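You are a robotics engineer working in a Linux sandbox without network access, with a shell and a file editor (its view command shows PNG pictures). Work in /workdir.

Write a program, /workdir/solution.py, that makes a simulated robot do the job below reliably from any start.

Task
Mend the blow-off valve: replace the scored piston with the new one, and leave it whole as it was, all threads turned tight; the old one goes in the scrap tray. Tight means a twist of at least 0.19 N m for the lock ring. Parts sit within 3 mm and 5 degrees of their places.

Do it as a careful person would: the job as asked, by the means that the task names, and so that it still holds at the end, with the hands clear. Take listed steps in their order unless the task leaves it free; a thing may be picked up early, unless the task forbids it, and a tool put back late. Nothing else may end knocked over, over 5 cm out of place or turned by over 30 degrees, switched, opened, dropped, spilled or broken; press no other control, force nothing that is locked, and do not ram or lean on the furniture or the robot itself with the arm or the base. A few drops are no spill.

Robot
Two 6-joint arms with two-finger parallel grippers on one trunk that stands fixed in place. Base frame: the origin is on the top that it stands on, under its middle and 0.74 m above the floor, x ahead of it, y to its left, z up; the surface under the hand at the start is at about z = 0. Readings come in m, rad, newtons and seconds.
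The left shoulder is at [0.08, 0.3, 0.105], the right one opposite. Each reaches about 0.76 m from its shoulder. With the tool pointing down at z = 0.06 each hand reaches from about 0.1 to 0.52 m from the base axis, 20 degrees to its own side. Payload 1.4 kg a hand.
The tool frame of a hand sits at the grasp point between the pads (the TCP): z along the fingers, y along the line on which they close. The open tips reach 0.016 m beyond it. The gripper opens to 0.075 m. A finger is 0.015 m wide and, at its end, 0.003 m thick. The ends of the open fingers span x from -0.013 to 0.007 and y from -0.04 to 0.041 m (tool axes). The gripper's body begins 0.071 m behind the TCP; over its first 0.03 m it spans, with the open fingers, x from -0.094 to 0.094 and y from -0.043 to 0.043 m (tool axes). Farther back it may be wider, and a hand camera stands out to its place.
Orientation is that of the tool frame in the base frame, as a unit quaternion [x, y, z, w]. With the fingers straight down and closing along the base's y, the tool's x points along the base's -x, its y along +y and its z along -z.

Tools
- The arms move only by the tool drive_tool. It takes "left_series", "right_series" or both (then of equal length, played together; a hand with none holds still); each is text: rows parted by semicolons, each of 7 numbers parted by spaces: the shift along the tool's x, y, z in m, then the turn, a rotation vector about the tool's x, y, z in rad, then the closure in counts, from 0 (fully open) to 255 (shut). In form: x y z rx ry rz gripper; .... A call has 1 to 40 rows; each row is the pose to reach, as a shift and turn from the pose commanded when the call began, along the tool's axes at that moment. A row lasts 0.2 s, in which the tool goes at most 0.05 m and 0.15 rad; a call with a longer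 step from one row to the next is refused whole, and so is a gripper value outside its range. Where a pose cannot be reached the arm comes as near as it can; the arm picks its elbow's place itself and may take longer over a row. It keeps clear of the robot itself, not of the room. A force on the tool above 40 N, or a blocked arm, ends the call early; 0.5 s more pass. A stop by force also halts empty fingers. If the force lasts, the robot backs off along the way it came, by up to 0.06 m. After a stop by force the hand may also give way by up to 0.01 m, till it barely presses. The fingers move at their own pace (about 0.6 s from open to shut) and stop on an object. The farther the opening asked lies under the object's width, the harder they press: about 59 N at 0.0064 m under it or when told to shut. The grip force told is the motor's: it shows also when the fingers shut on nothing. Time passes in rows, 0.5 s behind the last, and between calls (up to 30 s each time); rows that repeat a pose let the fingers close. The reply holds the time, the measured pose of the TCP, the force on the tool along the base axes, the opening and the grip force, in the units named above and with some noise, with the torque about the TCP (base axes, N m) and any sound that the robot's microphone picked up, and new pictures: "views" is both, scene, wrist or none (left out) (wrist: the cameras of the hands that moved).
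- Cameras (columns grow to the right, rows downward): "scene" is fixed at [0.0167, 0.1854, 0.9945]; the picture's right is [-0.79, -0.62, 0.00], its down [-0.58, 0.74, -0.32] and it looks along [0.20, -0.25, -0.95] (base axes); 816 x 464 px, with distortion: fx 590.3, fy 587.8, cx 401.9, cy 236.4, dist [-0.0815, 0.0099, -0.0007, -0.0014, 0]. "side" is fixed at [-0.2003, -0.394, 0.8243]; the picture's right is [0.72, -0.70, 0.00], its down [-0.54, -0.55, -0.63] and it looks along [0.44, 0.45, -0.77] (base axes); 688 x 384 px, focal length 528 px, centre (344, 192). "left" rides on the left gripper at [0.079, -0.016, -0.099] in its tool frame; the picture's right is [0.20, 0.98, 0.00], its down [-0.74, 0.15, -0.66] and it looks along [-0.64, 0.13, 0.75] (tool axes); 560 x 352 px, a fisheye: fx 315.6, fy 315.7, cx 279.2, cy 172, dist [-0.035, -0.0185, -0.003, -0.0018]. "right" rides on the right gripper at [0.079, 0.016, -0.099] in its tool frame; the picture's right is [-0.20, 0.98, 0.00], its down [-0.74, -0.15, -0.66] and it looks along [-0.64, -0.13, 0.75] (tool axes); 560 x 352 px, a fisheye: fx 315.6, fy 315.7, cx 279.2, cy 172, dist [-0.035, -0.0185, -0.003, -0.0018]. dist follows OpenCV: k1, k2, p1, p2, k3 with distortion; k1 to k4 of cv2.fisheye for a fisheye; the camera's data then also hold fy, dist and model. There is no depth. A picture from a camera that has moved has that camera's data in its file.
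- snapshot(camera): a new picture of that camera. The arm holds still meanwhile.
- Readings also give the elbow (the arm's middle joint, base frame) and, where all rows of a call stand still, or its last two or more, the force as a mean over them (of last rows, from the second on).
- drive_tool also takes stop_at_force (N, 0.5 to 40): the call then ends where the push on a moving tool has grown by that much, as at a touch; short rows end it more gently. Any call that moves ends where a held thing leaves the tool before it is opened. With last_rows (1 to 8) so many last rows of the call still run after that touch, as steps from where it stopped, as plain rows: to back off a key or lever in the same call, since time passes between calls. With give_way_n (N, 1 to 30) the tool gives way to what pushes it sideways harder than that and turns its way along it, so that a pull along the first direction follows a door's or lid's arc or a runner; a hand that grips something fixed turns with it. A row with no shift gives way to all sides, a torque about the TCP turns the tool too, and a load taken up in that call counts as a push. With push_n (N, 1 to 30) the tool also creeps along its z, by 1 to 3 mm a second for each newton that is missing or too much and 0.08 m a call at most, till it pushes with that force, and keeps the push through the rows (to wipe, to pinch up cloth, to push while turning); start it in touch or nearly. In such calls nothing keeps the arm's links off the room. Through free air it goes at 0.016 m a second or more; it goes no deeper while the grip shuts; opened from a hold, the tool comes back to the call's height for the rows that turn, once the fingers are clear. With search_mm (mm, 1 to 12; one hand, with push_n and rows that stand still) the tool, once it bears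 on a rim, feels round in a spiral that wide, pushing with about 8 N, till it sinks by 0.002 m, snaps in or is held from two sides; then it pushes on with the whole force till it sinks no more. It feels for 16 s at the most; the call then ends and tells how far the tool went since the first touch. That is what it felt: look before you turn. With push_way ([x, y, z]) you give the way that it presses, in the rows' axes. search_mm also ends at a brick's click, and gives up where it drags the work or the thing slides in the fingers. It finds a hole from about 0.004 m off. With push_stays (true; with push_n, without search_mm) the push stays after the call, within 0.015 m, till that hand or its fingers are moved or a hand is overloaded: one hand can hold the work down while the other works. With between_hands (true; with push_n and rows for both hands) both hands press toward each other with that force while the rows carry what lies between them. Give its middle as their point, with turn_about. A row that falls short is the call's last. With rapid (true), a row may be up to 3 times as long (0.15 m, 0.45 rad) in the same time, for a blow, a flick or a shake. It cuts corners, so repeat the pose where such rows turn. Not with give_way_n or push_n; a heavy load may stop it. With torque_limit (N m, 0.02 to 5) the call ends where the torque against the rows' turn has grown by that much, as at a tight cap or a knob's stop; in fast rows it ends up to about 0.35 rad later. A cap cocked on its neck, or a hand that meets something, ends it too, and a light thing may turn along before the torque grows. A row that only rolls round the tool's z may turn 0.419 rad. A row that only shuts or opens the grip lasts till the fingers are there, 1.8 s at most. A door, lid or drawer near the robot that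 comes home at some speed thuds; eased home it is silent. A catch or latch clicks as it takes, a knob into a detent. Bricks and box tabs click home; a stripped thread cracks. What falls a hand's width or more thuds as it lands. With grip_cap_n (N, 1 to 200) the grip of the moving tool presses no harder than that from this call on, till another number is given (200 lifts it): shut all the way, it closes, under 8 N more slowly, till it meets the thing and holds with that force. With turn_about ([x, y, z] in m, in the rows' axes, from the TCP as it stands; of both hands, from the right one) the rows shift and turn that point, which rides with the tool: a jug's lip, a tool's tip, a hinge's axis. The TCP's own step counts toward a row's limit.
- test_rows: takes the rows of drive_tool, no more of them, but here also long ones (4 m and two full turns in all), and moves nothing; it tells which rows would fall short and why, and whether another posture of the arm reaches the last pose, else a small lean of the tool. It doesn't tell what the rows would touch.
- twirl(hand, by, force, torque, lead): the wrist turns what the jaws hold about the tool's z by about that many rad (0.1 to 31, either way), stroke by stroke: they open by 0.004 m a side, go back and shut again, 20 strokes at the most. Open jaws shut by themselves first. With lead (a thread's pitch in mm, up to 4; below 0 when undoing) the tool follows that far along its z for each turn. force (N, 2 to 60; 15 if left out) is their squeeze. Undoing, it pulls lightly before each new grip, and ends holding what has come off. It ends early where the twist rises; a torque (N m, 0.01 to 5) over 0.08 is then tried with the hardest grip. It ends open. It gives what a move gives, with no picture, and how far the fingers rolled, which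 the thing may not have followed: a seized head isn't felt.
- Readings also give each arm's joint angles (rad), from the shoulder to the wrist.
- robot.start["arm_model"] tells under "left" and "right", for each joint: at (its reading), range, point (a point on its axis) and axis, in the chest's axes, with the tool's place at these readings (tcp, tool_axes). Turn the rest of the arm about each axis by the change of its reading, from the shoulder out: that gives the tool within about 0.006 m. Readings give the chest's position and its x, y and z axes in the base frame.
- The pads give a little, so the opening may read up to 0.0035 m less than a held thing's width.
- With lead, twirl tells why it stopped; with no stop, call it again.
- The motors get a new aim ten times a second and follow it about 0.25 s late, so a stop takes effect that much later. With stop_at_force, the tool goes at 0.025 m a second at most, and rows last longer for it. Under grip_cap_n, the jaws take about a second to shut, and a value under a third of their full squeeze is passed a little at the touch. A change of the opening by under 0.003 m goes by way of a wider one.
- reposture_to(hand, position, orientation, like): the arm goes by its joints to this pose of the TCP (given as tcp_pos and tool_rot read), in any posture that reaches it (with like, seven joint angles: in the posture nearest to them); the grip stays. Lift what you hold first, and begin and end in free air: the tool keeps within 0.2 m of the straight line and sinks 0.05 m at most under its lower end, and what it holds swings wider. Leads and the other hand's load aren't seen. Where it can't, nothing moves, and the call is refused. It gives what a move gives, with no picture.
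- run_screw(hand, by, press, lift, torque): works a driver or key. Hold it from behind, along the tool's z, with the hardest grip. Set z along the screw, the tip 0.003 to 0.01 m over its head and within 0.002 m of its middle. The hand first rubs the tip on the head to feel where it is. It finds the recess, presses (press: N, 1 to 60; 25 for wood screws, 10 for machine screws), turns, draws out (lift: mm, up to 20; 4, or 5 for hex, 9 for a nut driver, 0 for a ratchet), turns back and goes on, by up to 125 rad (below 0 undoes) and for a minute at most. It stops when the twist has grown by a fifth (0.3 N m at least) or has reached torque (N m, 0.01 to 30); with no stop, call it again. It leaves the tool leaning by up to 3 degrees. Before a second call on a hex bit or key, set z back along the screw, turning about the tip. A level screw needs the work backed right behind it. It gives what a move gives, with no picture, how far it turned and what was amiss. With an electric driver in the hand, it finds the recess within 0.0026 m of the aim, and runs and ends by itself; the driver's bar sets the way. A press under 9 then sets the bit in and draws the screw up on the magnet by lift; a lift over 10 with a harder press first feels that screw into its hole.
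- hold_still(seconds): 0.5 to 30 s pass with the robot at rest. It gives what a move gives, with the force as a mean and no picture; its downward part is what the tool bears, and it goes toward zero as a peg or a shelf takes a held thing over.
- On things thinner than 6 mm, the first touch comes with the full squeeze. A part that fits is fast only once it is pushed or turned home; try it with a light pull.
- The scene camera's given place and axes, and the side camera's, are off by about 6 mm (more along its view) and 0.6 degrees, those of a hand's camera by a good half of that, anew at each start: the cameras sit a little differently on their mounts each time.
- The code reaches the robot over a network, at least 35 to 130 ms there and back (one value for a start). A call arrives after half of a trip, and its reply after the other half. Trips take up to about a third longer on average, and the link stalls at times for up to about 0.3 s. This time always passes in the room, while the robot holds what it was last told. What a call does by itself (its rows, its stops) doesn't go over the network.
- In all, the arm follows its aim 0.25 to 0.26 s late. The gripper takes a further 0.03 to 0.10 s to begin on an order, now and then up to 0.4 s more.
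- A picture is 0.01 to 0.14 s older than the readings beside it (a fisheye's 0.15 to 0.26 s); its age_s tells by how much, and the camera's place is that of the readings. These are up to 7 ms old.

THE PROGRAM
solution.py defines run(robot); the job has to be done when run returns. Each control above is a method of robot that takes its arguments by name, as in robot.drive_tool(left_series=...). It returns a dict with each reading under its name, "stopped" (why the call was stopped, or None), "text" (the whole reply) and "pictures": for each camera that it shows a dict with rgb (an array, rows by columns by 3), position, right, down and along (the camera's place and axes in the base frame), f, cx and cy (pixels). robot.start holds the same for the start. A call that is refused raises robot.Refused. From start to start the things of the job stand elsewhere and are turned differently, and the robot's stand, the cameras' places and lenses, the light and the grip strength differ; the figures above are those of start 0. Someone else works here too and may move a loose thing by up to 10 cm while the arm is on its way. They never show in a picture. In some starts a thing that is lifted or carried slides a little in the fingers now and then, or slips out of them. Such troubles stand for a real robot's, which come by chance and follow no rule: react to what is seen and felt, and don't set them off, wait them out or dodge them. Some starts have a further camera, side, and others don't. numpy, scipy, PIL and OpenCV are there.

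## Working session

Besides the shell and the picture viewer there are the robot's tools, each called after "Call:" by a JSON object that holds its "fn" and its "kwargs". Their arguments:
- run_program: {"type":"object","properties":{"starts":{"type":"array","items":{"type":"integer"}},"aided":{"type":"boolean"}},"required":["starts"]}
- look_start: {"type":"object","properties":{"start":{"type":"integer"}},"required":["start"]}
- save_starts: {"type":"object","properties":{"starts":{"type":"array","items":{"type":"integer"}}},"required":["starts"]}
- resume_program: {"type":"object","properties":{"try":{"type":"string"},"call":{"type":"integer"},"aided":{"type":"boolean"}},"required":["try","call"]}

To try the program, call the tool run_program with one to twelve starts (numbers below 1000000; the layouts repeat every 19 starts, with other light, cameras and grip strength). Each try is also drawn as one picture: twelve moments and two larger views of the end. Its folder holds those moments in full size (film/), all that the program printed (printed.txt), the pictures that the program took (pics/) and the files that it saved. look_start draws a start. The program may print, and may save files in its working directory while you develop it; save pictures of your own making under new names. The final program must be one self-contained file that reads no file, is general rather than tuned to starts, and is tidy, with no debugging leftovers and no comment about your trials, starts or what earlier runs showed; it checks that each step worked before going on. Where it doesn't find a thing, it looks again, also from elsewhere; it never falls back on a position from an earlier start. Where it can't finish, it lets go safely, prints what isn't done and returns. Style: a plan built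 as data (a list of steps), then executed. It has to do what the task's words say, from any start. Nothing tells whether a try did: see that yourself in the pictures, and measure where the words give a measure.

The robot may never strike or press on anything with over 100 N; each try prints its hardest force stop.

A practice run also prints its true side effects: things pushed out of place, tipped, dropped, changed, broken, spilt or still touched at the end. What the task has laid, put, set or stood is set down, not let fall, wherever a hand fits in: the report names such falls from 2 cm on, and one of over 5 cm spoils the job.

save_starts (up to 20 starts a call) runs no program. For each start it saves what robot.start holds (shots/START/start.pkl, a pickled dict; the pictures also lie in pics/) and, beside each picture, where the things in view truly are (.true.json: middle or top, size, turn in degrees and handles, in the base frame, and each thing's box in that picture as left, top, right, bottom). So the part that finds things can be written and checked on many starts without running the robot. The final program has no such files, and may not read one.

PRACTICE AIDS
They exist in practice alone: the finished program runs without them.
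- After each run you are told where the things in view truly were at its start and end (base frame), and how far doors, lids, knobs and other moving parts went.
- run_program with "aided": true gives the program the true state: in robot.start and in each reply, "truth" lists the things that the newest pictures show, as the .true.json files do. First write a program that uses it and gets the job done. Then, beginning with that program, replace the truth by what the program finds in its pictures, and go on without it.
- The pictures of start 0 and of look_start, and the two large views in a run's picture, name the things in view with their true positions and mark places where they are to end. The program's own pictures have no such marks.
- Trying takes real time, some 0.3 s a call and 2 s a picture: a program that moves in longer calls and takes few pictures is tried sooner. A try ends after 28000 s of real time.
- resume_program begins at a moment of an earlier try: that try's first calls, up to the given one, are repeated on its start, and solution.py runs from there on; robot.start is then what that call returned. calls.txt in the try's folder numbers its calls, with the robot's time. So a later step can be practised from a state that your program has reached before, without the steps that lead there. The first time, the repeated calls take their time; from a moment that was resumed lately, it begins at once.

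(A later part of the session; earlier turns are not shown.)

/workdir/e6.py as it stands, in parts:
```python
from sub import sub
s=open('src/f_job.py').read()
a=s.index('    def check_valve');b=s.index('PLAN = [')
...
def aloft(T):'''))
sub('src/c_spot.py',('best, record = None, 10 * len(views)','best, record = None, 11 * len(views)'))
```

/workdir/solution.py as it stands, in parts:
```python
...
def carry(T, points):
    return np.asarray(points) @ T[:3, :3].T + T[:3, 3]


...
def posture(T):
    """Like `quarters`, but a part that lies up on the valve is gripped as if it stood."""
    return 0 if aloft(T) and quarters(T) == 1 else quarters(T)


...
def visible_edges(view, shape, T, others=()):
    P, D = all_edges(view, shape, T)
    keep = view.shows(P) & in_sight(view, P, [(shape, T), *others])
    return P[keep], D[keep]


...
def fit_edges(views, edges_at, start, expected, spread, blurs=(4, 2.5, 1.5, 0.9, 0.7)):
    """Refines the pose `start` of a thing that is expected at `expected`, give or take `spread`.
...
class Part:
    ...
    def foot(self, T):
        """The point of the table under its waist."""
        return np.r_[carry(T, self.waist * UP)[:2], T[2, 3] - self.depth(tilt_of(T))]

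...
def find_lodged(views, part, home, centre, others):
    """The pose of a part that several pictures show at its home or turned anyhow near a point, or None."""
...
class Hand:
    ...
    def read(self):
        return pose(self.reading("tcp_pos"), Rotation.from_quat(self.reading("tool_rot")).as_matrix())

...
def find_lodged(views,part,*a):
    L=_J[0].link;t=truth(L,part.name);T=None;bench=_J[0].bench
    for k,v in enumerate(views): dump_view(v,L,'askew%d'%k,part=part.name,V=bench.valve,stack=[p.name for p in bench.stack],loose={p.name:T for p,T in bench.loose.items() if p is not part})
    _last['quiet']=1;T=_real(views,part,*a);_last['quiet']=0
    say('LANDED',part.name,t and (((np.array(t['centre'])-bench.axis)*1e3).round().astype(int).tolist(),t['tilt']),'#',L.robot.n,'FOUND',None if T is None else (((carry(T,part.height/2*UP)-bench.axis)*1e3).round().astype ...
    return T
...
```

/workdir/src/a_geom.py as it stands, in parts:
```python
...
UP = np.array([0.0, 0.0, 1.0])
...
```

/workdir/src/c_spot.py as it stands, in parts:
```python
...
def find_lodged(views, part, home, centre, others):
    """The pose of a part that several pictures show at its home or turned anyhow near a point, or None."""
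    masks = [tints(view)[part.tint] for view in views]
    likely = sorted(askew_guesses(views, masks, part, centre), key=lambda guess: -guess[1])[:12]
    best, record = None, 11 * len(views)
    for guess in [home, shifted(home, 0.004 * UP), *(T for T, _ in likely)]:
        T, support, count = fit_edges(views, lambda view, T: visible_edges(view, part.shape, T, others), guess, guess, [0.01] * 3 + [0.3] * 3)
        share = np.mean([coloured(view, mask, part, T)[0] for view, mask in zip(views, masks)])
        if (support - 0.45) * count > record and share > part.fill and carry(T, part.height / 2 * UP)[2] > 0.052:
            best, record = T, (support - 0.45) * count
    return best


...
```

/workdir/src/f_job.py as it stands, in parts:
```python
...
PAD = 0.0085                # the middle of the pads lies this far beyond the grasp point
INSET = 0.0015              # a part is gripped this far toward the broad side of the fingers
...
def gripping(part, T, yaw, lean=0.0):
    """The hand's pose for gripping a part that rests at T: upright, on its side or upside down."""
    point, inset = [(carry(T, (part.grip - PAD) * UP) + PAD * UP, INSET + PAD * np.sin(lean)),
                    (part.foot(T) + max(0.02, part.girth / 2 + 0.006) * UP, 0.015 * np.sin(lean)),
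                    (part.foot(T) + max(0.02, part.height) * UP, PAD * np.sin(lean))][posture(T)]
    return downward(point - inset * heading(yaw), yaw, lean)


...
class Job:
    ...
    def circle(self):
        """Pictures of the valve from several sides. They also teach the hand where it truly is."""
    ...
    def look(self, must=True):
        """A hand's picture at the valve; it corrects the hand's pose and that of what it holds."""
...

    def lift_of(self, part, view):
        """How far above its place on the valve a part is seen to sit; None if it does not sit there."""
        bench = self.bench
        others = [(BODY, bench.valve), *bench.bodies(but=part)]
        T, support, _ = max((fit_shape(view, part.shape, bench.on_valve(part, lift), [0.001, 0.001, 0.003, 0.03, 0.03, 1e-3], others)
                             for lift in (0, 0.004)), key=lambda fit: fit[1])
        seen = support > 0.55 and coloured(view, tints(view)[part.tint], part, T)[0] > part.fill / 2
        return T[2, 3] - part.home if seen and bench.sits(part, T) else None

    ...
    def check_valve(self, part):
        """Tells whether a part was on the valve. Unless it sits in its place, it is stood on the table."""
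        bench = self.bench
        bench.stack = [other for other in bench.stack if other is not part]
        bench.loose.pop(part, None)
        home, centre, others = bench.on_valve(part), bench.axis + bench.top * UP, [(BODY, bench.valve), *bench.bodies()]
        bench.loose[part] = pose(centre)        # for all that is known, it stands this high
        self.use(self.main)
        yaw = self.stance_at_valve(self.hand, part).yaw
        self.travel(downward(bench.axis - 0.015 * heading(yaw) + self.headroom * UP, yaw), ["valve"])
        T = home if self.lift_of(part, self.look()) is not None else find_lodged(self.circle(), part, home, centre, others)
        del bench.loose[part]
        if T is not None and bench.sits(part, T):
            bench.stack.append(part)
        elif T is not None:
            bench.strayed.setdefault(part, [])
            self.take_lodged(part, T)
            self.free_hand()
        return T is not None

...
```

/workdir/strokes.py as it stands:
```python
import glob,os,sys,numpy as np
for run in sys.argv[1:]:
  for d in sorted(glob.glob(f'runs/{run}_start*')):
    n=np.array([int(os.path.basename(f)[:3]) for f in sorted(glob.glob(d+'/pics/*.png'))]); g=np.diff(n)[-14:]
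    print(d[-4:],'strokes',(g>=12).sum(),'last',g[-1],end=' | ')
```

```bash
cd /workdir; cat > e7.py <<'E'
def sub(f,a,b):
    s=open(f).read();assert s.count(a)==1,(a,s.count(a));open(f,'w').write(s.replace(a,b))
F='src/f_job.py'
sub(F,'''    def lift_of(self, part, view):
        """How far above its place on the valve a part is seen to sit; None if it does not sit there."""''','''    def lift_of(self, part, view, least=0.55):
        """How far above its place on the valve a part is seen to sit; None unless the share `least` of its edges bear that out."""''')
sub(F,'seen = support > 0.55 and coloured','seen = support > least and coloured')
sub(F,'''        T = home if self.lift_of(part, self.look()) is not None else find_lodged(self.circle(), part, home, centre, others)
''','''        surely_home = self.lift_of(part, self.look(), least=0.68) is not None
        T = home if surely_home else find_lodged(self.circle(), part, home, centre, others)
''')
sub(F,'''max(0.02, part.girth / 2 + 0.006) * UP, 0.015 * np.sin(lean)),''','''max(0.02, part.girth / 2 + 0.006) * UP, 0.015 * np.sin(lean) + 2 * INSET * (abs(lean) < 0.4)),''')
E
python3 e7.py; sed -i 's/lambda r,j,p,v:(say(.      lift_of/lambda r,j,p,v,**k:(say('"'"'      lift_of/' src/dev.py; grep -n "lift_of" src/dev.py; rm -rf src_v10; cp -r src src_v10; sh fin.sh; python3 und.py solution.py; awk '{ if (length($0)>140) print FILENAME": "FNR": "length($0)}' solution.py; cat src/a_geom.py
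```

```text
71:_wrap(Job,'lift_of',lambda r,j,p,v,**k:(say('      lift_of',p.name,r),tr(j.link,p.name)))
set()
solution.py: 674: 142
solution.py: 1210: 141
solution.py: 1227: 143
"""Mends the blow-off valve: takes it apart, scraps the scored piston, builds it up round the new one
and turns the lock ring tight. PLAN, at the end of the file, lists the steps.

Things are found by fitting the edges of their shapes to the pictures. The valve stands fast, so every
picture of it from a hand's camera also tells where that hand truly is.
"""
import copy
from collections import namedtuple
from functools import cached_property
from itertools import islice

import cv2
import numpy as np
from scipy.spatial.transform import Rotation

MM = 0.001
DEG = np.pi / 180
UP = np.array([0.0, 0.0, 1.0])
UPRIGHT = np.diag([-1.0, 1.0, -1.0])
inv = np.linalg.inv
norm = np.linalg.norm


class Trouble(Exception):
    """A step did not work and cannot be made to."""


class Mishap(Trouble):
    """A step did not work, but may after a fresh look."""


# ---------------------------------------------------------------- poses (4 x 4 matrices)

def pose(p=(0, 0, 0), R=np.eye(3)):
    T = np.eye(4)
    T[:3, :3], T[:3, 3] = R, p
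    return T


def turn(vector):
    return cv2.Rodrigues(np.asarray(vector, float))[0]


def carry(T, points):
    return np.asarray(points) @ T[:3, :3].T + T[:3, 3]


def nudge(T, step):
    """T shifted by step[:3] and turned about its own origin by step[3:]."""
    return pose(T[:3, 3] + step[:3], turn(step[3:]) @ T[:3, :3])


def gap(A, B):
    """The nudge that takes B to A."""
    return np.r_[A[:3, 3] - B[:3, 3], Rotation.from_matrix(A[:3, :3] @ B[:3, :3].T).as_rotvec()]


def shifted(T, shift):
    return pose(T[:3, 3] + shift, T[:3, :3])


def at_height(T, z):
    return pose([T[0, 3], T[1, 3], z], T[:3, :3])


def heading(yaw):
    return np.array([np.cos(yaw), np.sin(yaw), 0.0])


def downward(p, yaw, lean=0.0):
    """Fingers down at p, the hand camera looking along yaw; lean swings the tips that way."""
    return pose(p, turn(yaw * UP) @ turn([0, -lean, 0]) @ UPRIGHT)


def yaw_of(T):
    return np.arctan2(-T[0, 1], T[1, 1])


def tilt_of(T):
    return np.arccos(np.clip(T[2, 2], -1, 1))


def quarters(T):
    """0 for a thing that stands, 1 if it lies on its side, 2 if it is upside down."""
    return int(round(tilt_of(T) / (np.pi / 2)))


def tipped(T):
    return np.sin(tilt_of(T)) > 0.15


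def aloft(T):
    """Whether a part is up on the valve."""
    return T[2, 3] > 0.04


def posture(T):
    """Like `quarters`, but a part that lies up on the valve is gripped as if it stood."""
    return 0 if aloft(T) and quarters(T) == 1 else quarters(T)


def top_way(T):
    """Where the top of a lying thing points."""
    return np.arctan2(T[1, 2], T[0, 2])


def wrap(angle):
    return (angle + np.pi) % (2 * np.pi) - np.pi


# ---------------------------------------------------------------- pictures

class View:
    """A picture with its camera; `hidden` marks the pixels that are to be ignored."""

    RIM = 200

    def __init__(self, data):
        axes = np.array([data["right"], data["down"], data["along"]], float).T
        self.T = pose(data["position"], Rotation.from_matrix(axes).as_matrix())
        self.focal = np.array([data["f"], data.get("fy", data["f"])], float)
        self.centre = np.array([data["cx"], data["cy"]], float)
        self.fisheye = data.get("model") == "fisheye"
        self.k = np.array(data.get("dist", [0] * 5), float)
        self.rgb = np.asarray(data["rgb"])
        self.image = cv2.GaussianBlur(self.rgb.astype(np.float32), (0, 0), 0.7)
        self.size = np.array(self.rgb.shape[1::-1])
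        self.hidden = np.zeros(self.rgb.shape[:2], bool)

    @property
    def eye(self):
        return self.T[:3, 3]

    @cached_property
    def edge_maps(self):
        """For each of twelve directions, how clear an edge across it is at each pixel; with a blank rim."""
        image = cv2.GaussianBlur(self.rgb.astype(np.float32), (0, 0), 1.3)
        level = 8 * (image.mean(2, keepdims=True) + 25)
        gx, gy = cv2.Sobel(image, -1, 1, 0) / level, cv2.Sobel(image, -1, 0, 1) / level
        xx, xy, yy = (gx * gx).sum(2), (gx * gy).sum(2), (gy * gy).sum(2)
        maps, blank = [], 0.15
        for a in np.arange(12) * np.pi / 12:
            c, s = np.cos(a), np.sin(a)
            square = np.clip(xx * c * c + 2 * xy * c * s + yy * s * s, 0, xx + yy)
            match = np.clip((np.sqrt(square) - 1.5 * np.sqrt(xx + yy - square)) / 0.1, 0, 1)
            match[self.hidden] = blank
            maps.append(np.pad(match, self.RIM, constant_values=blank))
        return maps

    def placed(self, T):
        view = copy.copy(self)
        view.T = T
        return view

    def hide(self, points):
        """Ignores what lies within the outline of some points, if they are all ahead of the camera."""
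        if ((points - self.eye) @ self.T[:3, 2]).min() > 0.02:
            covered = np.zeros(self.hidden.shape, np.uint8)
            cv2.fillConvexPoly(covered, cv2.convexHull(np.round(self.project(points)).astype(np.int32)), 1)
            self.hidden = self.hidden | (cv2.dilate(covered, None) > 0)

    def _bend(self, t):
        k, s = self.k, t * t
        return 1 + s * (k[0] + s * (k[1] + s * (k[2] + s * k[3])))

    def _warp(self, m):
        k, x, y = self.k, m[..., 0], m[..., 1]
        s = np.minimum(x * x + y * y, 1.5)
        g = s * (k[0] + s * (k[1] + s * k[4]))
        return np.stack([x * g + 2 * k[2] * x * y + k[3] * (s + 2 * x * x),
                         y * g + 2 * k[3] * x * y + k[2] * (s + 2 * y * y)], -1)

    def project(self, points):
        q = (np.asarray(points, float) - self.eye) @ self.T[:3, :3]
        if self.fisheye:
            r = np.hypot(q[..., 0], q[..., 1]) + 1e-12
            t = np.minimum(np.arctan2(r, q[..., 2]), 1.4)
            m = q[..., :2] * (t * self._bend(t) / r)[..., None]
        else:
            m = q[..., :2] / q[..., 2:]
            m = m + self._warp(m)
        return m * self.focal + self.centre

    def rays(self, pixels):
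        m = (np.asarray(pixels, float) - self.centre) / self.focal
        if self.fisheye:
            t = d = norm(m, axis=-1, keepdims=True) + 1e-12
            for _ in range(12):
                t = np.minimum(d / self._bend(t), 1.4)
            q = np.concatenate([m * np.sin(t) / d, np.cos(t)], -1)
        else:
            n = m
            for _ in range(8):
                n = m - self._warp(n)
            q = np.concatenate([n, np.ones_like(n[..., :1])], -1)
        return q / norm(q, axis=-1, keepdims=True) @ self.T[:3, :3].T

    def on_level(self, pixels, z):
        rays = self.rays(pixels)
        return self.eye + rays * (z - self.eye[2]) / rays[..., 2:]

    def shows(self, points, margin=5):
        uv = np.round(self.project(points)).astype(int)
        inside = ((uv >= margin) & (uv < self.size - margin)).all(-1)
        uv = np.clip(uv, 0, self.size - 1)
        return inside & ~self.hidden[uv[..., 1], uv[..., 0]]

    def sample(self, image, pixels):
        q = np.asarray(pixels, np.float32)
        return cv2.remap(image, q[..., 0], q[..., 1], cv2.INTER_CUBIC, borderMode=cv2.BORDER_REPLICATE)
```

```bash
cd /workdir; cat > e8.py <<'E'
def sub(f,a,b):
    s=open(f).read();assert s.count(a)==1,(a,s.count(a));open(f,'w').write(s.replace(a,b))
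F='src/f_job.py'
sub(F,'''    point, inset = [(carry(T, (part.grip - PAD) * UP) + PAD * UP, INSET + PAD * np.sin(lean)),
                    (part.foot(T) + max(0.02, part.girth / 2 + 0.006) * UP, 0.015 * np.sin(lean) + 2 * INSET * (abs(lean) < 0.4)),
                    (part.foot(T) + max(0.02, part.height) * UP, PAD * np.sin(lean))][posture(T)]
''','''    standing = carry(T, (part.grip - PAD) * UP) + PAD * UP, INSET + PAD * np.sin(lean)
    lying = part.foot(T) + max(0.02, part.girth / 2 + 0.006) * UP, 0.015 * np.sin(lean) + 2 * INSET * (abs(lean) < 0.4)
    inverted = part.foot(T) + max(0.02, part.height) * UP, PAD * np.sin(lean)
    point, inset = (standing, lying, inverted)[posture(T)]
''')
sub('src/c_spot.py','''        T, support, count = fit_edges(views, lambda view, T: visible_edges(view, part.shape, T, others), guess, guess, [0.01] * 3 + [0.3] * 3)
''','''        T, support, count = fit_edges(views, lambda view, T: visible_edges(view, part.shape, T, others),
                                      guess, guess, [0.01] * 3 + [0.3] * 3)
''')
E
python3 e8.py; sh fin.sh; python3 und.py solution.py; awk '{ if (length($0)>136) print FNR": "$0}' solution.py; rm -rf src_v10; cp -r src src_v10; cp solution.py final_v4.py
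```

```text
set()
645:     if support < np.interp(coloured(view, tints(view)[part.tint], part, T)[0], (pale, pale + 0.1, 0.85, 0.95), (0.62, 0.48, 0.48, 0.35)):
664:             votes = sum(edge_votes(view, P, D, reach)[v, u] - 0.2 * len(P) for view, (P, D), (u, v) in zip(views, edges, cells) if len(P))
687:         fits = [fit_shape(view, part.shape, gripped @ pose(-z * UP, turn([0, swing, 0])), [0.003, 0.001, 0.004, 0.01, 0.1, 1e-3], others)
836:         wrist = [[r * np.cos(a) - 44, r * np.sin(a), z] for r, z in ((35, -140), (70, -200), (70, -240)) for a in np.arange(8) * np.pi / 4]
1004:         return max([0.062, *(part.home + part.height for part in self.stack), *(part.top(T) for part, T in self.loose.items() if aloft(T))])
1212:         scores = [min(self.stance_at_valve(hand, part).score, self.stance_at(hand, part, pose(point), but=but).score) for hand in self.hands]
1229:                 if all(self.stance_at(h, part, pose(grid[i])).score > least for h in hands) and self.stance_down(grid[i]).score > least - 0.15:
```

Call:
{"fn": "run_program", "kwargs": {"starts": [3035,3037,3038,3039,3040,3041,3042,3043,3044,3045,3046,3047]}}

```text
start 3035: the program ran to its end; ended at 676 s after 411 calls; force stops 0; side effects: none; picture: runs/039_start3035/film.png
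truly, at the start (base frame, m): new piston middle [0.182, 0.112, 0.027], turned -13.0 degrees; valve dome middle [0.265, -0.02, 0.088], turned -90.0 degrees; lock ring middle [0.265, -0.02, 0.062], turned -90.0 degrees; scrap top [0.25, -0.21, 0.004], turned -90.0 degrees; leaflet middle [0.498, -0.154, 0.133], turned -80.0 degrees; scrap tray middle [0.25, -0.21, 0.015], turned -90.0 degrees; aerosol can middle [0.68, -0.58, 0.098], turned -76.0 degrees
truly, at the end (base frame, m): new piston middle [0.265, -0.02, 0.057], turned -102.0 degrees; valve dome middle [0.265, -0.02, 0.088], turned -108.0 degrees; lock ring middle [0.265, -0.02, 0.062], turned -134.0 degrees; scored piston middle [0.252, -0.207, 0.031], turned -119.0 degrees; scrap top [0.25, -0.21, 0.004], turned -90.0 degrees; scrap tray middle [0.25, -0.21, 0.015], turned -90.0 degrees
The lock ring is home, at a twist of 0.80 N m as read.
The valve is whole again with the new piston; the scored one is in the scrap tray.

start 3037: the program ran to its end; ended at 722 s after 429 calls; force stops 0; side effects: none; picture: runs/039_start3037/film.png
truly, at the start (base frame, m): new piston middle [0.333, 0.179, 0.027], turned -119.0 degrees; valve dome middle [0.315, -0.07, 0.088], turned -90.0 degrees; lock ring middle [0.315, -0.07, 0.062], turned -90.0 degrees; scrap top [0.3, -0.26, 0.004], turned -90.0 degrees; scrap tray middle [0.3, -0.26, 0.015], turned -90.0 degrees; leaflet middle [0.56, -0.151, 0.133], turned -101.0 degrees; sealed tub middle [0.73, 0.48, 0.025], turned -104.0 degrees
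truly, at the end (base frame, m): new piston middle [0.315, -0.07, 0.057], turned 107.0 degrees; piston spring middle [0.315, -0.07, 0.072], turned -91.0 degrees; valve dome middle [0.315, -0.071, 0.088], turned -90.0 degrees; lock ring middle [0.315, -0.07, 0.062], turned -134.0 degrees; scored piston middle [0.305, -0.259, 0.031], turned -122.0 degrees; scrap top [0.3, -0.26, 0.004], turned -90.0 degrees; scrap tray middle [0.3, -0.26, 0.015], turned -90.0 degrees
The lock ring is home, at a twist of 0.76 N m as read.
The valve is whole again with the new piston; the scored one is in the scrap tray.

start 3038: the program ran to its end; ended at 680 s after 410 calls; force stops 0; side effects: none; picture: runs/039_start3038/film.png
truly, at the start (base frame, m): new piston middle [0.22, 0.021, 0.027], turned -80.0 degrees; valve dome middle [0.315, 0.08, 0.088], turned -90.0 degrees; lock ring middle [0.315, 0.08, 0.062], turned -90.0 degrees; scrap top [0.3, -0.11, 0.004], turned -90.0 degrees; scrap tray middle [0.3, -0.11, 0.015], turned -90.0 degrees; leaflet middle [0.58, 0.058, 0.133], turned -93.0 degrees; aerosol can middle [0.73, -0.48, 0.098], turned -76.0 degrees
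truly, at the end (base frame, m): new piston middle [0.315, 0.08, 0.057], turned -61.0 degrees; valve dome middle [0.315, 0.08, 0.088], turned -90.0 degrees; lock ring middle [0.315, 0.08, 0.062], turned -140.0 degrees; scored piston middle [0.304, -0.105, 0.031], turned 148.0 degrees; scrap top [0.3, -0.11, 0.004], turned -90.0 degrees
The lock ring is home, at a twist of 0.68 N m as read.
The valve is whole again with the new piston; the scored one is in the scrap tray.

start 3039: the program ran to its end; ended at 660 s after 402 calls; force stops 0; side effects: none; picture: runs/039_start3039/film.png
truly, at the start (base frame, m): new piston middle [0.261, 0.246, 0.027], turned 80.0 degrees; valve dome middle [0.215, 0.13, 0.088], turned -90.0 degrees; lock ring middle [0.215, 0.13, 0.062], turned -90.0 degrees; scrap top [0.2, -0.06, 0.004], turned -90.0 degrees; leaflet middle [0.461, 0.195, 0.133], turned -80.0 degrees; aerosol can middle [0.63, -0.43, 0.098], turned -76.0 degrees; scrap tray middle [0.2, -0.06, 0.015], turned -90.0 degrees
truly, at the end (base frame, m): new piston middle [0.215, 0.13, 0.057], turned 47.0 degrees; valve dome middle [0.215, 0.131, 0.088], turned -90.0 degrees; lock ring middle [0.215, 0.13, 0.062], turned -136.0 degrees; scored piston middle [0.201, -0.058, 0.031], turned -111.0 degrees; scrap top [0.2, -0.06, 0.004], turned -90.0 degrees
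The lock ring is home, at a twist of 0.73 N m as read.
The valve is whole again with the new piston; the scored one is in the scrap tray.

start 3040: the program ran to its end; ended at 876 s after 509 calls; force stops 0; side effects: none; picture: runs/039_start3040/film.png
truly, at the start (base frame, m): new piston middle [0.289, 0.124, 0.027], turned 101.0 degrees; valve dome middle [0.215, -0.02, 0.088], turned -90.0 degrees; lock ring middle [0.215, -0.02, 0.062], turned -90.0 degrees; scrap top [0.2, -0.21, 0.004], turned -90.0 degrees; scrap tray middle [0.2, -0.21, 0.015], turned -90.0 degrees; leaflet middle [0.487, -0.004, 0.133], turned -99.0 degrees; sealed tub middle [0.63, 0.53, 0.025], turned -104.0 degrees; aerosol can middle [0.63, -0.58, 0.098], turned -76.0 degrees
truly, at the end (base frame, m): new piston middle [0.215, -0.02, 0.057], turned 74.0 degrees; piston spring middle [0.215, -0.02, 0.072], turned -90.0 degrees; valve dome middle [0.215, -0.021, 0.088], turned 24.0 degrees; lock ring middle [0.215, -0.02, 0.062], turned -110.0 degrees; scored piston middle [0.198, -0.206, 0.031], turned -117.0 degrees; scrap top [0.2, -0.21, 0.004], turned -90.0 degrees; scrap tray middle [0.2, -0.21, 0.015], turned -90.0 degrees
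put_on (dome): stopped in row 10 (right hand): the held thing left the tool; the commanded pose is now the measured one
The lock ring is home, at a twist of 0.84 N m as read.
The valve is whole again with the new piston; the scored one is in the scrap tray.

start 3041: the program ran to its end; ended at 713 s after 437 calls; force stops 0; side effects: none; picture: runs/039_start3041/film.png
truly, at the start (base frame, m): new piston middle [0.161, 0.202, 0.027], turned 36.0 degrees; valve dome middle [0.165, 0.08, 0.088], turned -90.0 degrees; lock ring middle [0.165, 0.08, 0.062], turned -90.0 degrees; scrap top [0.15, -0.11, 0.004], turned -90.0 degrees; leaflet middle [0.405, 0.094, 0.133], turned -96.0 degrees; aerosol can middle [0.58, -0.48, 0.098], turned -76.0 degrees; scrap tray middle [0.15, -0.11, 0.015], turned -90.0 degrees; sealed tub middle [0.58, 0.63, 0.025], turned -104.0 degrees
truly, at the end (base frame, m): new piston middle [0.165, 0.08, 0.057], turned -19.0 degrees; valve dome middle [0.166, 0.08, 0.088], turned -90.0 degrees; lock ring middle [0.165, 0.08, 0.062], turned -141.0 degrees; scored piston middle [0.155, -0.108, 0.031], turned -89.0 degrees; scrap top [0.15, -0.11, 0.004], turned -90.0 degrees; scrap tray middle [0.15, -0.11, 0.015], turned -90.0 degrees; aerosol can middle [0.58, -0.48, 0.098], turned -76.0 degrees
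The lock ring is home, at a twist of 0.78 N m as read.
The valve is whole again with the new piston; the scored one is in the scrap tray.

start 3042: the program ran to its end; ended at 744 s after 414 calls; force stops 0; side effects: none; picture: runs/039_start3042/film.png
truly, at the start (base frame, m): new piston middle [0.199, 0.097, 0.027], turned -77.0 degrees; valve dome middle [0.215, -0.02, 0.088], turned -90.0 degrees; lock ring middle [0.215, -0.02, 0.062], turned -90.0 degrees; scrap top [0.2, -0.21, 0.004], turned -90.0 degrees; scrap tray middle [0.2, -0.21, 0.015], turned -90.0 degrees; leaflet middle [0.412, 0.019, 0.133], turned -89.0 degrees; sealed tub middle [0.63, 0.53, 0.025], turned -104.0 degrees; aerosol can middle [0.63, -0.58, 0.098], turned -76.0 degrees
truly, at the end (base frame, m): new piston middle [0.215, -0.02, 0.057], turned -86.0 degrees; valve dome middle [0.215, -0.02, 0.088], turned -80.0 degrees; lock ring middle [0.215, -0.02, 0.062], turned -130.0 degrees; scored piston middle [0.203, -0.208, 0.031], turned -118.0 degrees; scrap top [0.2, -0.21, 0.004], turned -90.0 degrees; scrap tray middle [0.2, -0.21, 0.015], turned -90.0 degrees
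put_on (dome): the dome is not where it should be
The lock ring is home, at a twist of 0.64 N m as read.
The valve is whole again with the new piston; the scored one is in the scrap tray.

start 3043: the program ran to its end; ended at 789 s after 470 calls; force stops 0; side effects: none; picture: runs/039_start3043/film.png
truly, at the start (base frame, m): new piston middle [0.3, 0.238, 0.027], turned -85.0 degrees; valve dome middle [0.315, 0.03, 0.088], turned -90.0 degrees; lock ring middle [0.315, 0.03, 0.062], turned -90.0 degrees; scrap top [0.3, -0.16, 0.004], turned -90.0 degrees; scrap tray middle [0.3, -0.16, 0.015], turned -90.0 degrees; leaflet middle [0.529, 0.032, 0.133], turned -94.0 degrees; aerosol can middle [0.73, -0.53, 0.098], turned -76.0 degrees; sealed tub middle [0.73, 0.58, 0.025], turned -104.0 degrees
truly, at the end (base frame, m): new piston middle [0.315, 0.03, 0.057], turned -118.0 degrees; valve dome middle [0.315, 0.03, 0.088], turned -86.0 degrees; lock ring middle [0.315, 0.03, 0.062], turned 36.0 degrees; scored piston middle [0.298, -0.158, 0.031], turned -43.0 degrees; scrap top [0.3, -0.16, 0.004], turned -90.0 degrees; scrap tray middle [0.3, -0.16, 0.015], turned -90.0 degrees
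lay_aside (dome): the dome slid in the fingers
screw_on (lock ring): the lock ring is not where it should be
The lock ring is home, at a twist of 0.96 N m as read.
The valve is whole again with the new piston; the scored one is in the scrap tray.

start 3044: the program ran to its end; ended at 706 s after 420 calls; force stops 0; side effects: none; picture: runs/039_start3044/film.png
truly, at the start (base frame, m): new piston middle [0.23, 0.165, 0.027], turned -103.0 degrees; valve dome middle [0.265, 0.03, 0.088], turned -90.0 degrees; lock ring middle [0.265, 0.03, 0.062], turned -90.0 degrees; scrap top [0.25, -0.16, 0.004], turned -90.0 degrees; scrap tray middle [0.25, -0.16, 0.015], turned -90.0 degrees; leaflet middle [0.492, 0.149, 0.133], turned -76.0 degrees; aerosol can middle [0.68, -0.53, 0.098], turned -76.0 degrees
truly, at the end (base frame, m): new piston middle [0.265, 0.03, 0.057], turned -118.0 degrees; valve dome middle [0.265, 0.031, 0.088], turned -90.0 degrees; lock ring middle [0.265, 0.03, 0.062], turned -132.0 degrees; scored piston middle [0.251, -0.158, 0.031], turned -146.0 degrees; scrap top [0.25, -0.16, 0.004], turned -90.0 degrees; scrap tray middle [0.25, -0.16, 0.015], turned -90.0 degrees
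The lock ring is home, at a twist of 0.89 N m as read.
The valve is whole again with the new piston; the scored one is in the scrap tray.

start 3045: the program ran to its end; ended at 671 s after 412 calls; force stops 0; side effects: none; picture: runs/039_start3045/film.png
truly, at the start (base frame, m): new piston middle [0.143, 0.118, 0.027], turned -168.0 degrees; valve dome middle [0.265, 0.13, 0.088], turned -90.0 degrees; lock ring middle [0.265, 0.13, 0.062], turned -90.0 degrees; scrap top [0.25, -0.06, 0.004], turned -90.0 degrees; leaflet middle [0.531, 0.139, 0.133], turned -88.0 degrees; scrap tray middle [0.25, -0.06, 0.015], turned -90.0 degrees; aerosol can middle [0.68, -0.43, 0.098], turned -76.0 degrees
truly, at the end (base frame, m): new piston middle [0.265, 0.13, 0.057], turned -142.0 degrees; valve dome middle [0.265, 0.131, 0.088], turned -90.0 degrees; lock ring middle [0.265, 0.13, 0.062], turned -130.0 degrees; scored piston middle [0.251, -0.058, 0.031], turned -113.0 degrees; scrap top [0.25, -0.06, 0.004], turned -90.0 degrees
The lock ring is home, at a twist of 0.59 N m as read.
The valve is whole again with the new piston; the scored one is in the scrap tray.

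start 3046: the program ran to its end; ended at 667 s after 412 calls; force stops 0; side effects: none; picture: runs/039_start3046/film.png
truly, at the start (base frame, m): new piston middle [0.149, 0.136, 0.027], turned -44.0 degrees; valve dome middle [0.215, 0.03, 0.088], turned -90.0 degrees; lock ring middle [0.215, 0.03, 0.062], turned -90.0 degrees; scrap top [0.2, -0.16, 0.004], turned -90.0 degrees; scrap tray middle [0.2, -0.16, 0.015], turned -90.0 degrees; leaflet middle [0.494, 0.047, 0.133], turned -91.0 degrees; aerosol can middle [0.63, -0.53, 0.098], turned -76.0 degrees; sealed tub middle [0.63, 0.58, 0.025], turned -104.0 degrees
truly, at the end (base frame, m): new piston middle [0.215, 0.031, 0.057], turned -43.0 degrees; valve dome middle [0.215, 0.03, 0.088], turned -91.0 degrees; lock ring middle [0.215, 0.03, 0.062], turned -136.0 degrees; scored piston middle [0.201, -0.156, 0.031], turned 0.0 degrees; scrap top [0.2, -0.16, 0.004], turned -90.0 degrees; scrap tray middle [0.2, -0.16, 0.015], turned -90.0 degrees
The lock ring is home, at a twist of 0.86 N m as read.
The valve is whole again with the new piston; the scored one is in the scrap tray.

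start 3047: the program ran to its end; ended at 687 s after 425 calls; force stops 0; side effects: none; picture: runs/039_start3047/film.png
truly, at the start (base frame, m): new piston middle [0.408, 0.214, 0.027], turned -144.0 degrees; valve dome middle [0.315, 0.13, 0.088], turned -90.0 degrees; lock ring middle [0.315, 0.13, 0.062], turned -90.0 degrees; scrap top [0.3, -0.06, 0.004], turned -90.0 degrees; leaflet middle [0.585, 0.181, 0.133], turned -94.0 degrees; scrap tray middle [0.3, -0.06, 0.015], turned -90.0 degrees; aerosol can middle [0.73, -0.43, 0.098], turned -76.0 degrees
truly, at the end (base frame, m): new piston middle [0.315, 0.13, 0.057], turned -164.0 degrees; valve dome middle [0.315, 0.13, 0.088], turned -90.0 degrees; lock ring middle [0.315, 0.13, 0.062], turned -132.0 degrees; scored piston middle [0.302, -0.061, 0.031], turned -164.0 degrees; scrap top [0.3, -0.06, 0.004], turned -90.0 degrees
put_on (spring): the spring is not where it should be
The lock ring is home, at a twist of 0.64 N m as read.
The valve is whole again with the new piston; the scored one is in the scrap tray.
```

```bash
cd /workdir; python3 strokes.py 039; python3 inner.py 039; cat inner.py | head -30
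```

```text
3035 strokes 7 last 15 | 3037 strokes 7 last 17 | 3038 strokes 7 last 15 | 3039 strokes 7 last 15 | 3040 strokes 7 last 16 | 3041 strokes 7 last 16 | 3042 strokes 7 last 16 | 3043 strokes 7 last 15 | 3044 strokes 7 last 16 | 3045 strokes 7 last 15 | 3046 strokes 7 last 16 | 3047 strokes 7 last 16 | """For each run: the last wrist picture in which the yellow spring shows near the purple body, cropped."""
import sys,glob,os,cv2,numpy as np
out=[]
for d in sorted(glob.glob(f'runs/{sys.argv[1]}_start*')):
    best=None
    for f in sorted(glob.glob(d+'/pics/*.png'))[::-1]:
        if 'left' not in f and 'right' not in f: continue
        im=cv2.imread(f)[::-1,::-1].copy(); h=cv2.cvtColor(im,cv2.COLOR_BGR2HSV).astype(int)
        H,S,V=h[...,0],h[...,1],h[...,2]
        roi=np.zeros(H.shape,bool); roi[170:,235:325]=1
        ye=((H>18)&(H<34)&(S>150)&(V>70)&roi).sum(); pu=((H>115)&(H<140)&(S>110)&(V>25)&roi).sum(); re=(((H<8)|(H>172))&(S>170)&(V>50)&roi).sum()
        if ye>150 and pu>250 and re>250: best=(f,im); break
    if best is None: print(d,'none'); continue
    c=cv2.resize(best[1][130:352,170:390],None,fx=1.3,fy=1.3,interpolation=cv2.INTER_CUBIC)
    cv2.putText(c,d[-5:].strip('t')+' '+os.path.basename(best[0])[:3],(3,18),0,0.6,(0,255,255),2); out.append(c)
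while len(out)%6: out.append(out[0]*0)
cv2.imwrite('v/m.png',np.vstack([np.hstack(out[i:i+6]) for i in range(0,len(out),6)]))
```

View /workdir/v/m.png

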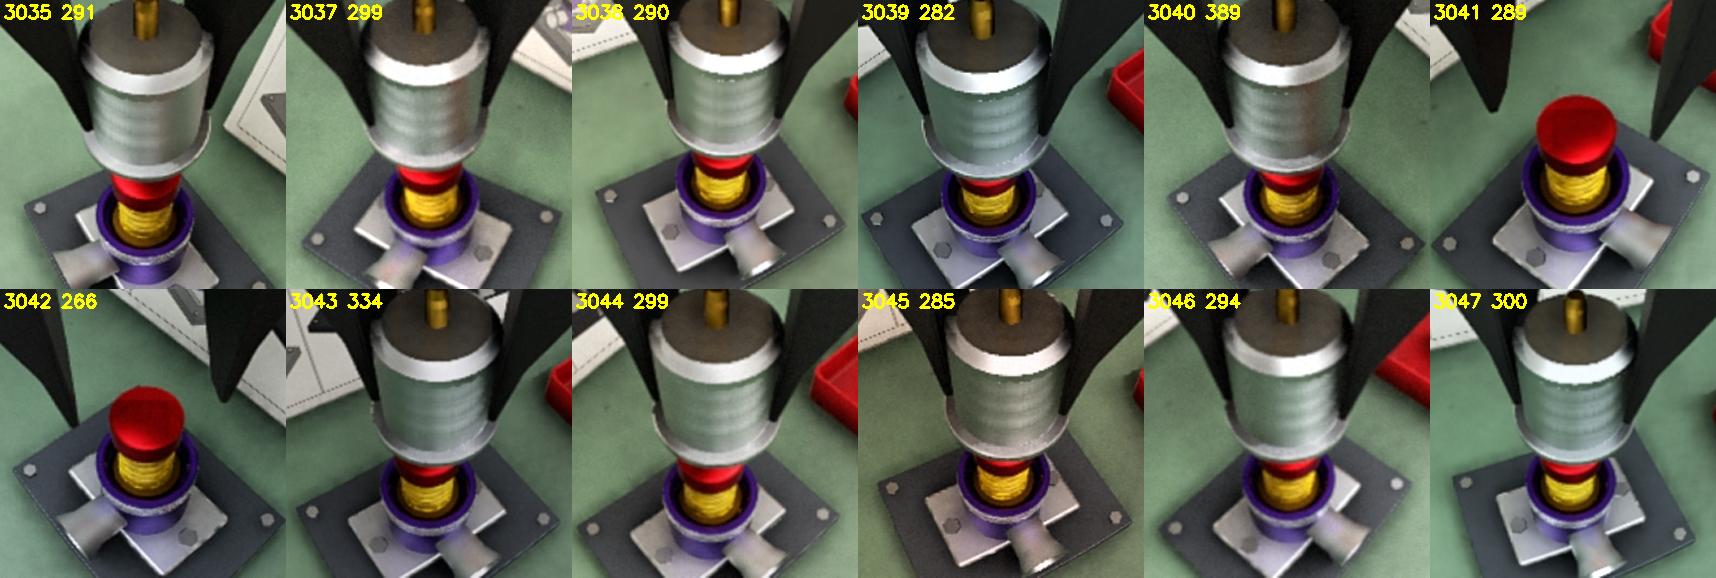

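Call:
{"fn": "run_program", "kwargs": {"starts": [3048,3049,3050,3051,3052,3053,3054,3055,3056,3057,3058,3059]}}

```text
start 3048: the program ran to its end; ended at 655 s after 409 calls; force stops 0; side effects: none; picture: runs/040_start3048/film.png
truly, at the start (base frame, m): new piston middle [0.363, 0.029, 0.027], turned -30.0 degrees; valve dome middle [0.265, 0.08, 0.088], turned -90.0 degrees; lock ring middle [0.265, 0.08, 0.062], turned -90.0 degrees; scrap top [0.25, -0.11, 0.004], turned -90.0 degrees; leaflet middle [0.532, 0.154, 0.133], turned -83.0 degrees; scrap tray middle [0.25, -0.11, 0.015], turned -90.0 degrees; aerosol can middle [0.68, -0.48, 0.098], turned -76.0 degrees; sealed tub middle [0.68, 0.63, 0.025], turned -104.0 degrees
truly, at the end (base frame, m): new piston middle [0.265, 0.08, 0.057], turned -36.0 degrees; valve dome middle [0.265, 0.081, 0.088], turned -90.0 degrees; lock ring middle [0.265, 0.08, 0.062], turned -143.0 degrees; scored piston middle [0.251, -0.109, 0.031], turned -177.0 degrees; scrap top [0.25, -0.11, 0.004], turned -90.0 degrees
The lock ring is home, at a twist of 0.62 N m as read.
The valve is whole again with the new piston; the scored one is in the scrap tray.

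start 3049: the program ran to its end; ended at 841 s after 482 calls; force stops 0; side effects: none; picture: runs/040_start3049/film.png
truly, at the start (base frame, m): new piston middle [0.328, 0.117, 0.027], turned -143.0 degrees; valve dome middle [0.315, -0.07, 0.088], turned -90.0 degrees; lock ring middle [0.315, -0.07, 0.062], turned -90.0 degrees; scrap top [0.3, -0.26, 0.004], turned -90.0 degrees; scrap tray middle [0.3, -0.26, 0.015], turned -90.0 degrees; leaflet middle [0.541, -0.071, 0.133], turned -86.0 degrees; sealed tub middle [0.73, 0.48, 0.025], turned -104.0 degrees
truly, at the end (base frame, m): new piston middle [0.315, -0.07, 0.057], turned -149.0 degrees; valve dome middle [0.315, -0.071, 0.088], turned -71.0 degrees; lock ring middle [0.315, -0.07, 0.062], turned -138.0 degrees; scored piston middle [0.301, -0.259, 0.031], turned -123.0 degrees; scrap top [0.3, -0.26, 0.004], turned -90.0 degrees; scrap tray middle [0.3, -0.26, 0.015], turned -90.0 degrees
put_on (new piston): stopped in row 8 (left hand): the held thing left the tool; the commanded pose is now the measured one
The lock ring is home, at a twist of 0.68 N m as read.
The valve is whole again with the new piston; the scored one is in the scrap tray.

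start 3050: the program ran to its end; ended at 846 s after 555 calls; force stops 0; side effects: none; picture: runs/040_start3050/film.png
truly, at the start (base frame, m): new piston middle [0.14, 0.243, 0.027], turned 153.0 degrees; valve dome middle [0.315, 0.08, 0.088], turned -90.0 degrees; lock ring middle [0.315, 0.08, 0.062], turned -90.0 degrees; scrap top [0.3, -0.11, 0.004], turned -90.0 degrees; scrap tray middle [0.3, -0.11, 0.015], turned -90.0 degrees; leaflet middle [0.544, 0.092, 0.133], turned -95.0 degrees; aerosol can middle [0.73, -0.48, 0.098], turned -76.0 degrees
truly, at the end (base frame, m): new piston middle [0.315, 0.08, 0.057], turned 151.0 degrees; valve dome middle [0.315, 0.081, 0.088], turned -91.0 degrees; lock ring middle [0.315, 0.08, 0.062], turned -136.0 degrees; scored piston middle [0.301, -0.107, 0.031], turned -5.0 degrees; scrap top [0.3, -0.11, 0.004], turned -90.0 degrees
put_on (new piston): stopped in row 7 (left hand): the held thing left the tool; the commanded pose is now the measured one
put_on (spring): the spring is not where it should be
The lock ring is home, at a twist of 0.71 N m as read.
The valve is whole again with the new piston; the scored one is in the scrap tray.

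start 3051: the program ran to its end; ended at 692 s after 428 calls; force stops 0; side effects: none; picture: runs/040_start3051/film.png
truly, at the start (base frame, m): new piston middle [0.12, 0.151, 0.027], turned -87.0 degrees; valve dome middle [0.315, 0.08, 0.088], turned -90.0 degrees; lock ring middle [0.315, 0.08, 0.062], turned -90.0 degrees; scrap top [0.3, -0.11, 0.004], turned -90.0 degrees; leaflet middle [0.556, 0.156, 0.133], turned -94.0 degrees; scrap tray middle [0.3, -0.11, 0.015], turned -90.0 degrees; aerosol can middle [0.73, -0.48, 0.098], turned -76.0 degrees
truly, at the end (base frame, m): new piston middle [0.315, 0.08, 0.057], turned -76.0 degrees; valve dome middle [0.315, 0.08, 0.088], turned -81.0 degrees; lock ring middle [0.315, 0.08, 0.062], turned -133.0 degrees; scored piston middle [0.301, -0.107, 0.031], turned -6.0 degrees; scrap top [0.3, -0.11, 0.004], turned -90.0 degrees
put_on (dome): the dome is not where it should be
The lock ring is home, at a twist of 0.82 N m as read.
The valve is whole again with the new piston; the scored one is in the scrap tray.

start 3052: the program ran to its end; ended at 717 s after 437 calls; force stops 0; side effects: none; picture: runs/040_start3052/film.png
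truly, at the start (base frame, m): new piston middle [0.401, 0.213, 0.027], turned 136.0 degrees; valve dome middle [0.315, 0.03, 0.088], turned -90.0 degrees; lock ring middle [0.315, 0.03, 0.062], turned -90.0 degrees; scrap top [0.3, -0.16, 0.004], turned -90.0 degrees; scrap tray middle [0.3, -0.16, 0.015], turned -90.0 degrees; leaflet middle [0.573, 0.096, 0.133], turned -85.0 degrees; aerosol can middle [0.73, -0.53, 0.098], turned -76.0 degrees; sealed tub middle [0.73, 0.58, 0.025], turned -104.0 degrees
truly, at the end (base frame, m): new piston middle [0.315, 0.03, 0.057], turned 103.0 degrees; valve dome middle [0.315, 0.03, 0.088], turned -90.0 degrees; lock ring middle [0.315, 0.03, 0.062], turned -139.0 degrees; scored piston middle [0.301, -0.159, 0.031], turned -43.0 degrees; scrap top [0.3, -0.16, 0.004], turned -90.0 degrees; scrap tray middle [0.3, -0.16, 0.015], turned -90.0 degrees
The lock ring is home, at a twist of 0.78 N m as read.
The valve is whole again with the new piston; the scored one is in the scrap tray.

start 3053: the program ran to its end; ended at 675 s after 406 calls; force stops 0; side effects: none; picture: runs/040_start3053/film.png
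truly, at the start (base frame, m): new piston middle [0.102, -0.018, 0.027], turned -1.0 degrees; valve dome middle [0.215, 0.08, 0.088], turned -90.0 degrees; lock ring middle [0.215, 0.08, 0.062], turned -90.0 degrees; scrap top [0.2, -0.11, 0.004], turned -90.0 degrees; leaflet middle [0.469, 0.131, 0.133], turned -76.0 degrees; scrap tray middle [0.2, -0.11, 0.015], turned -90.0 degrees; aerosol can middle [0.63, -0.48, 0.098], turned -76.0 degrees
truly, at the end (base frame, m): new piston middle [0.215, 0.08, 0.057], turned 9.0 degrees; valve dome middle [0.215, 0.081, 0.088], turned -89.0 degrees; lock ring middle [0.215, 0.08, 0.062], turned -132.0 degrees; scored piston middle [0.201, -0.108, 0.031], turned -54.0 degrees; scrap top [0.2, -0.11, 0.004], turned -90.0 degrees
The lock ring is home, at a twist of 0.68 N m as read.
The valve is whole again with the new piston; the scored one is in the scrap tray.

start 3054: the program ran to its end; ended at 719 s after 445 calls; force stops 0; side effects: none; picture: runs/040_start3054/film.png
truly, at the start (base frame, m): new piston middle [0.182, 0.112, 0.027], turned -13.0 degrees; valve dome middle [0.265, -0.02, 0.088], turned -90.0 degrees; lock ring middle [0.265, -0.02, 0.062], turned -90.0 degrees; scrap top [0.25, -0.21, 0.004], turned -90.0 degrees; leaflet middle [0.498, -0.154, 0.133], turned -80.0 degrees; scrap tray middle [0.25, -0.21, 0.015], turned -90.0 degrees; sealed tub middle [0.68, 0.53, 0.025], turned -104.0 degrees; aerosol can middle [0.68, -0.58, 0.098], turned -76.0 degrees
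truly, at the end (base frame, m): new piston middle [0.265, -0.02, 0.057], turned -101.0 degrees; valve dome middle [0.265, -0.021, 0.088], turned -89.0 degrees; lock ring middle [0.265, -0.02, 0.062], turned -135.0 degrees; scored piston middle [0.251, -0.207, 0.031], turned -118.0 degrees; scrap top [0.25, -0.21, 0.004], turned -90.0 degrees; scrap tray middle [0.25, -0.21, 0.015], turned -90.0 degrees
put_on (dome): the dome is not where it should be
The lock ring is home, at a twist of 0.80 N m as read.
The valve is whole again with the new piston; the scored one is in the scrap tray.

start 3055: the program ran to its end; ended at 750 s after 458 calls; force stops 0; side effects: none; picture: runs/040_start3055/film.png
truly, at the start (base frame, m): new piston middle [0.158, 0.195, 0.027], turned 27.0 degrees; valve dome middle [0.215, 0.08, 0.088], turned -90.0 degrees; lock ring middle [0.215, 0.08, 0.062], turned -90.0 degrees; scrap top [0.2, -0.11, 0.004], turned -90.0 degrees; leaflet middle [0.477, 0.054, 0.133], turned -106.0 degrees; scrap tray middle [0.2, -0.11, 0.015], turned -90.0 degrees; aerosol can middle [0.63, -0.48, 0.098], turned -76.0 degrees; sealed tub middle [0.63, 0.63, 0.025], turned -104.0 degrees
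truly, at the end (base frame, m): new piston middle [0.215, 0.08, 0.057], turned -16.0 degrees; valve dome middle [0.215, 0.081, 0.088], turned -90.0 degrees; lock ring middle [0.215, 0.08, 0.062], turned -132.0 degrees; scored piston middle [0.202, -0.106, 0.031], turned -72.0 degrees; scrap top [0.2, -0.11, 0.004], turned -90.0 degrees; scrap tray middle [0.2, -0.11, 0.015], turned -90.0 degrees
put_on (spring seat): the spring seat is not where it should be
put_on (spring seat): the spring seat is not where it should be
The lock ring is home, at a twist of 0.69 N m as read.
The valve is whole again with the new piston; the scored one is in the scrap tray.

start 3056: the program ran to its end; ended at 753 s after 436 calls; force stops 0; side effects: none; picture: runs/040_start3056/film.png
truly, at the start (base frame, m): new piston middle [0.333, 0.179, 0.027], turned -119.0 degrees; valve dome middle [0.315, -0.07, 0.088], turned -90.0 degrees; lock ring middle [0.315, -0.07, 0.062], turned -90.0 degrees; scrap top [0.3, -0.26, 0.004], turned -90.0 degrees; scrap tray middle [0.3, -0.26, 0.015], turned -90.0 degrees; leaflet middle [0.56, -0.151, 0.133], turned -101.0 degrees; sealed tub middle [0.73, 0.48, 0.025], turned -104.0 degrees
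truly, at the end (base frame, m): new piston middle [0.315, -0.07, 0.057], turned 104.0 degrees; piston spring middle [0.315, -0.07, 0.072], turned -92.0 degrees; valve dome middle [0.315, -0.071, 0.088], turned -90.0 degrees; lock ring middle [0.315, -0.07, 0.062], turned -147.0 degrees; scored piston middle [0.3, -0.259, 0.031], turned -122.0 degrees; scrap top [0.3, -0.26, 0.004], turned -90.0 degrees; scrap tray middle [0.3, -0.26, 0.015], turned -90.0 degrees
The lock ring is home, at a twist of 0.72 N m as read.
The valve is whole again with the new piston; the scored one is in the scrap tray.

start 3057: the program ran to its end; ended at 689 s after 426 calls; force stops 0; side effects: none; picture: runs/040_start3057/film.png
truly, at the start (base frame, m): new piston middle [0.22, 0.021, 0.027], turned -80.0 degrees; valve dome middle [0.315, 0.08, 0.088], turned -90.0 degrees; lock ring middle [0.315, 0.08, 0.062], turned -90.0 degrees; scrap top [0.3, -0.11, 0.004], turned -90.0 degrees; scrap tray middle [0.3, -0.11, 0.015], turned -90.0 degrees; leaflet middle [0.58, 0.058, 0.133], turned -93.0 degrees; aerosol can middle [0.73, -0.48, 0.098], turned -76.0 degrees
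truly, at the end (base frame, m): new piston middle [0.315, 0.08, 0.057], turned -60.0 degrees; valve dome middle [0.315, 0.08, 0.088], turned -90.0 degrees; lock ring middle [0.315, 0.08, 0.062], turned -134.0 degrees; scored piston middle [0.3, -0.107, 0.031], turned -5.0 degrees; scrap top [0.3, -0.11, 0.004], turned -90.0 degrees
The lock ring is home, at a twist of 0.65 N m as read.
The valve is whole again with the new piston; the scored one is in the scrap tray.

start 3058: the program ran to its end; ended at 658 s after 421 calls; force stops 0; side effects: none; picture: runs/040_start3058/film.png
truly, at the start (base frame, m): new piston middle [0.261, 0.246, 0.027], turned 80.0 degrees; valve dome middle [0.215, 0.13, 0.088], turned -90.0 degrees; lock ring middle [0.215, 0.13, 0.062], turned -90.0 degrees; scrap top [0.2, -0.06, 0.004], turned -90.0 degrees; leaflet middle [0.461, 0.195, 0.133], turned -80.0 degrees; aerosol can middle [0.63, -0.43, 0.098], turned -76.0 degrees; scrap tray middle [0.2, -0.06, 0.015], turned -90.0 degrees
truly, at the end (base frame, m): new piston middle [0.215, 0.13, 0.057], turned 48.0 degrees; valve dome middle [0.215, 0.13, 0.088], turned -91.0 degrees; lock ring middle [0.215, 0.13, 0.062], turned -139.0 degrees; scored piston middle [0.201, -0.059, 0.031], turned -111.0 degrees; scrap top [0.2, -0.06, 0.004], turned -90.0 degrees; leaflet middle [0.461, 0.195, 0.133], turned -80.0 degrees
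The lock ring is home, at a twist of 0.82 N m as read.
The valve is whole again with the new piston; the scored one is in the scrap tray.

start 3059: the program ran to its end; ended at 692 s after 424 calls; force stops 0; side effects: none; picture: runs/040_start3059/film.png
truly, at the start (base frame, m): new piston middle [0.289, 0.124, 0.027], turned 101.0 degrees; valve dome middle [0.215, -0.02, 0.088], turned -90.0 degrees; lock ring middle [0.215, -0.02, 0.062], turned -90.0 degrees; scrap top [0.2, -0.21, 0.004], turned -90.0 degrees; scrap tray middle [0.2, -0.21, 0.015], turned -90.0 degrees; leaflet middle [0.487, -0.004, 0.133], turned -99.0 degrees; sealed tub middle [0.63, 0.53, 0.025], turned -104.0 degrees; aerosol can middle [0.63, -0.58, 0.098], turned -76.0 degrees
truly, at the end (base frame, m): new piston middle [0.215, -0.02, 0.057], turned 74.0 degrees; piston spring middle [0.215, -0.02, 0.072], turned -91.0 degrees; valve dome middle [0.215, -0.021, 0.088], turned -87.0 degrees; lock ring middle [0.215, -0.02, 0.062], turned -131.0 degrees; scored piston middle [0.197, -0.206, 0.031], turned -113.0 degrees; scrap top [0.2, -0.21, 0.004], turned -90.0 degrees; scrap tray middle [0.2, -0.21, 0.015], turned -90.0 degrees
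The lock ring is home, at a twist of 0.60 N m as read.
The valve is whole again with the new piston; the scored one is in the scrap tray.
```

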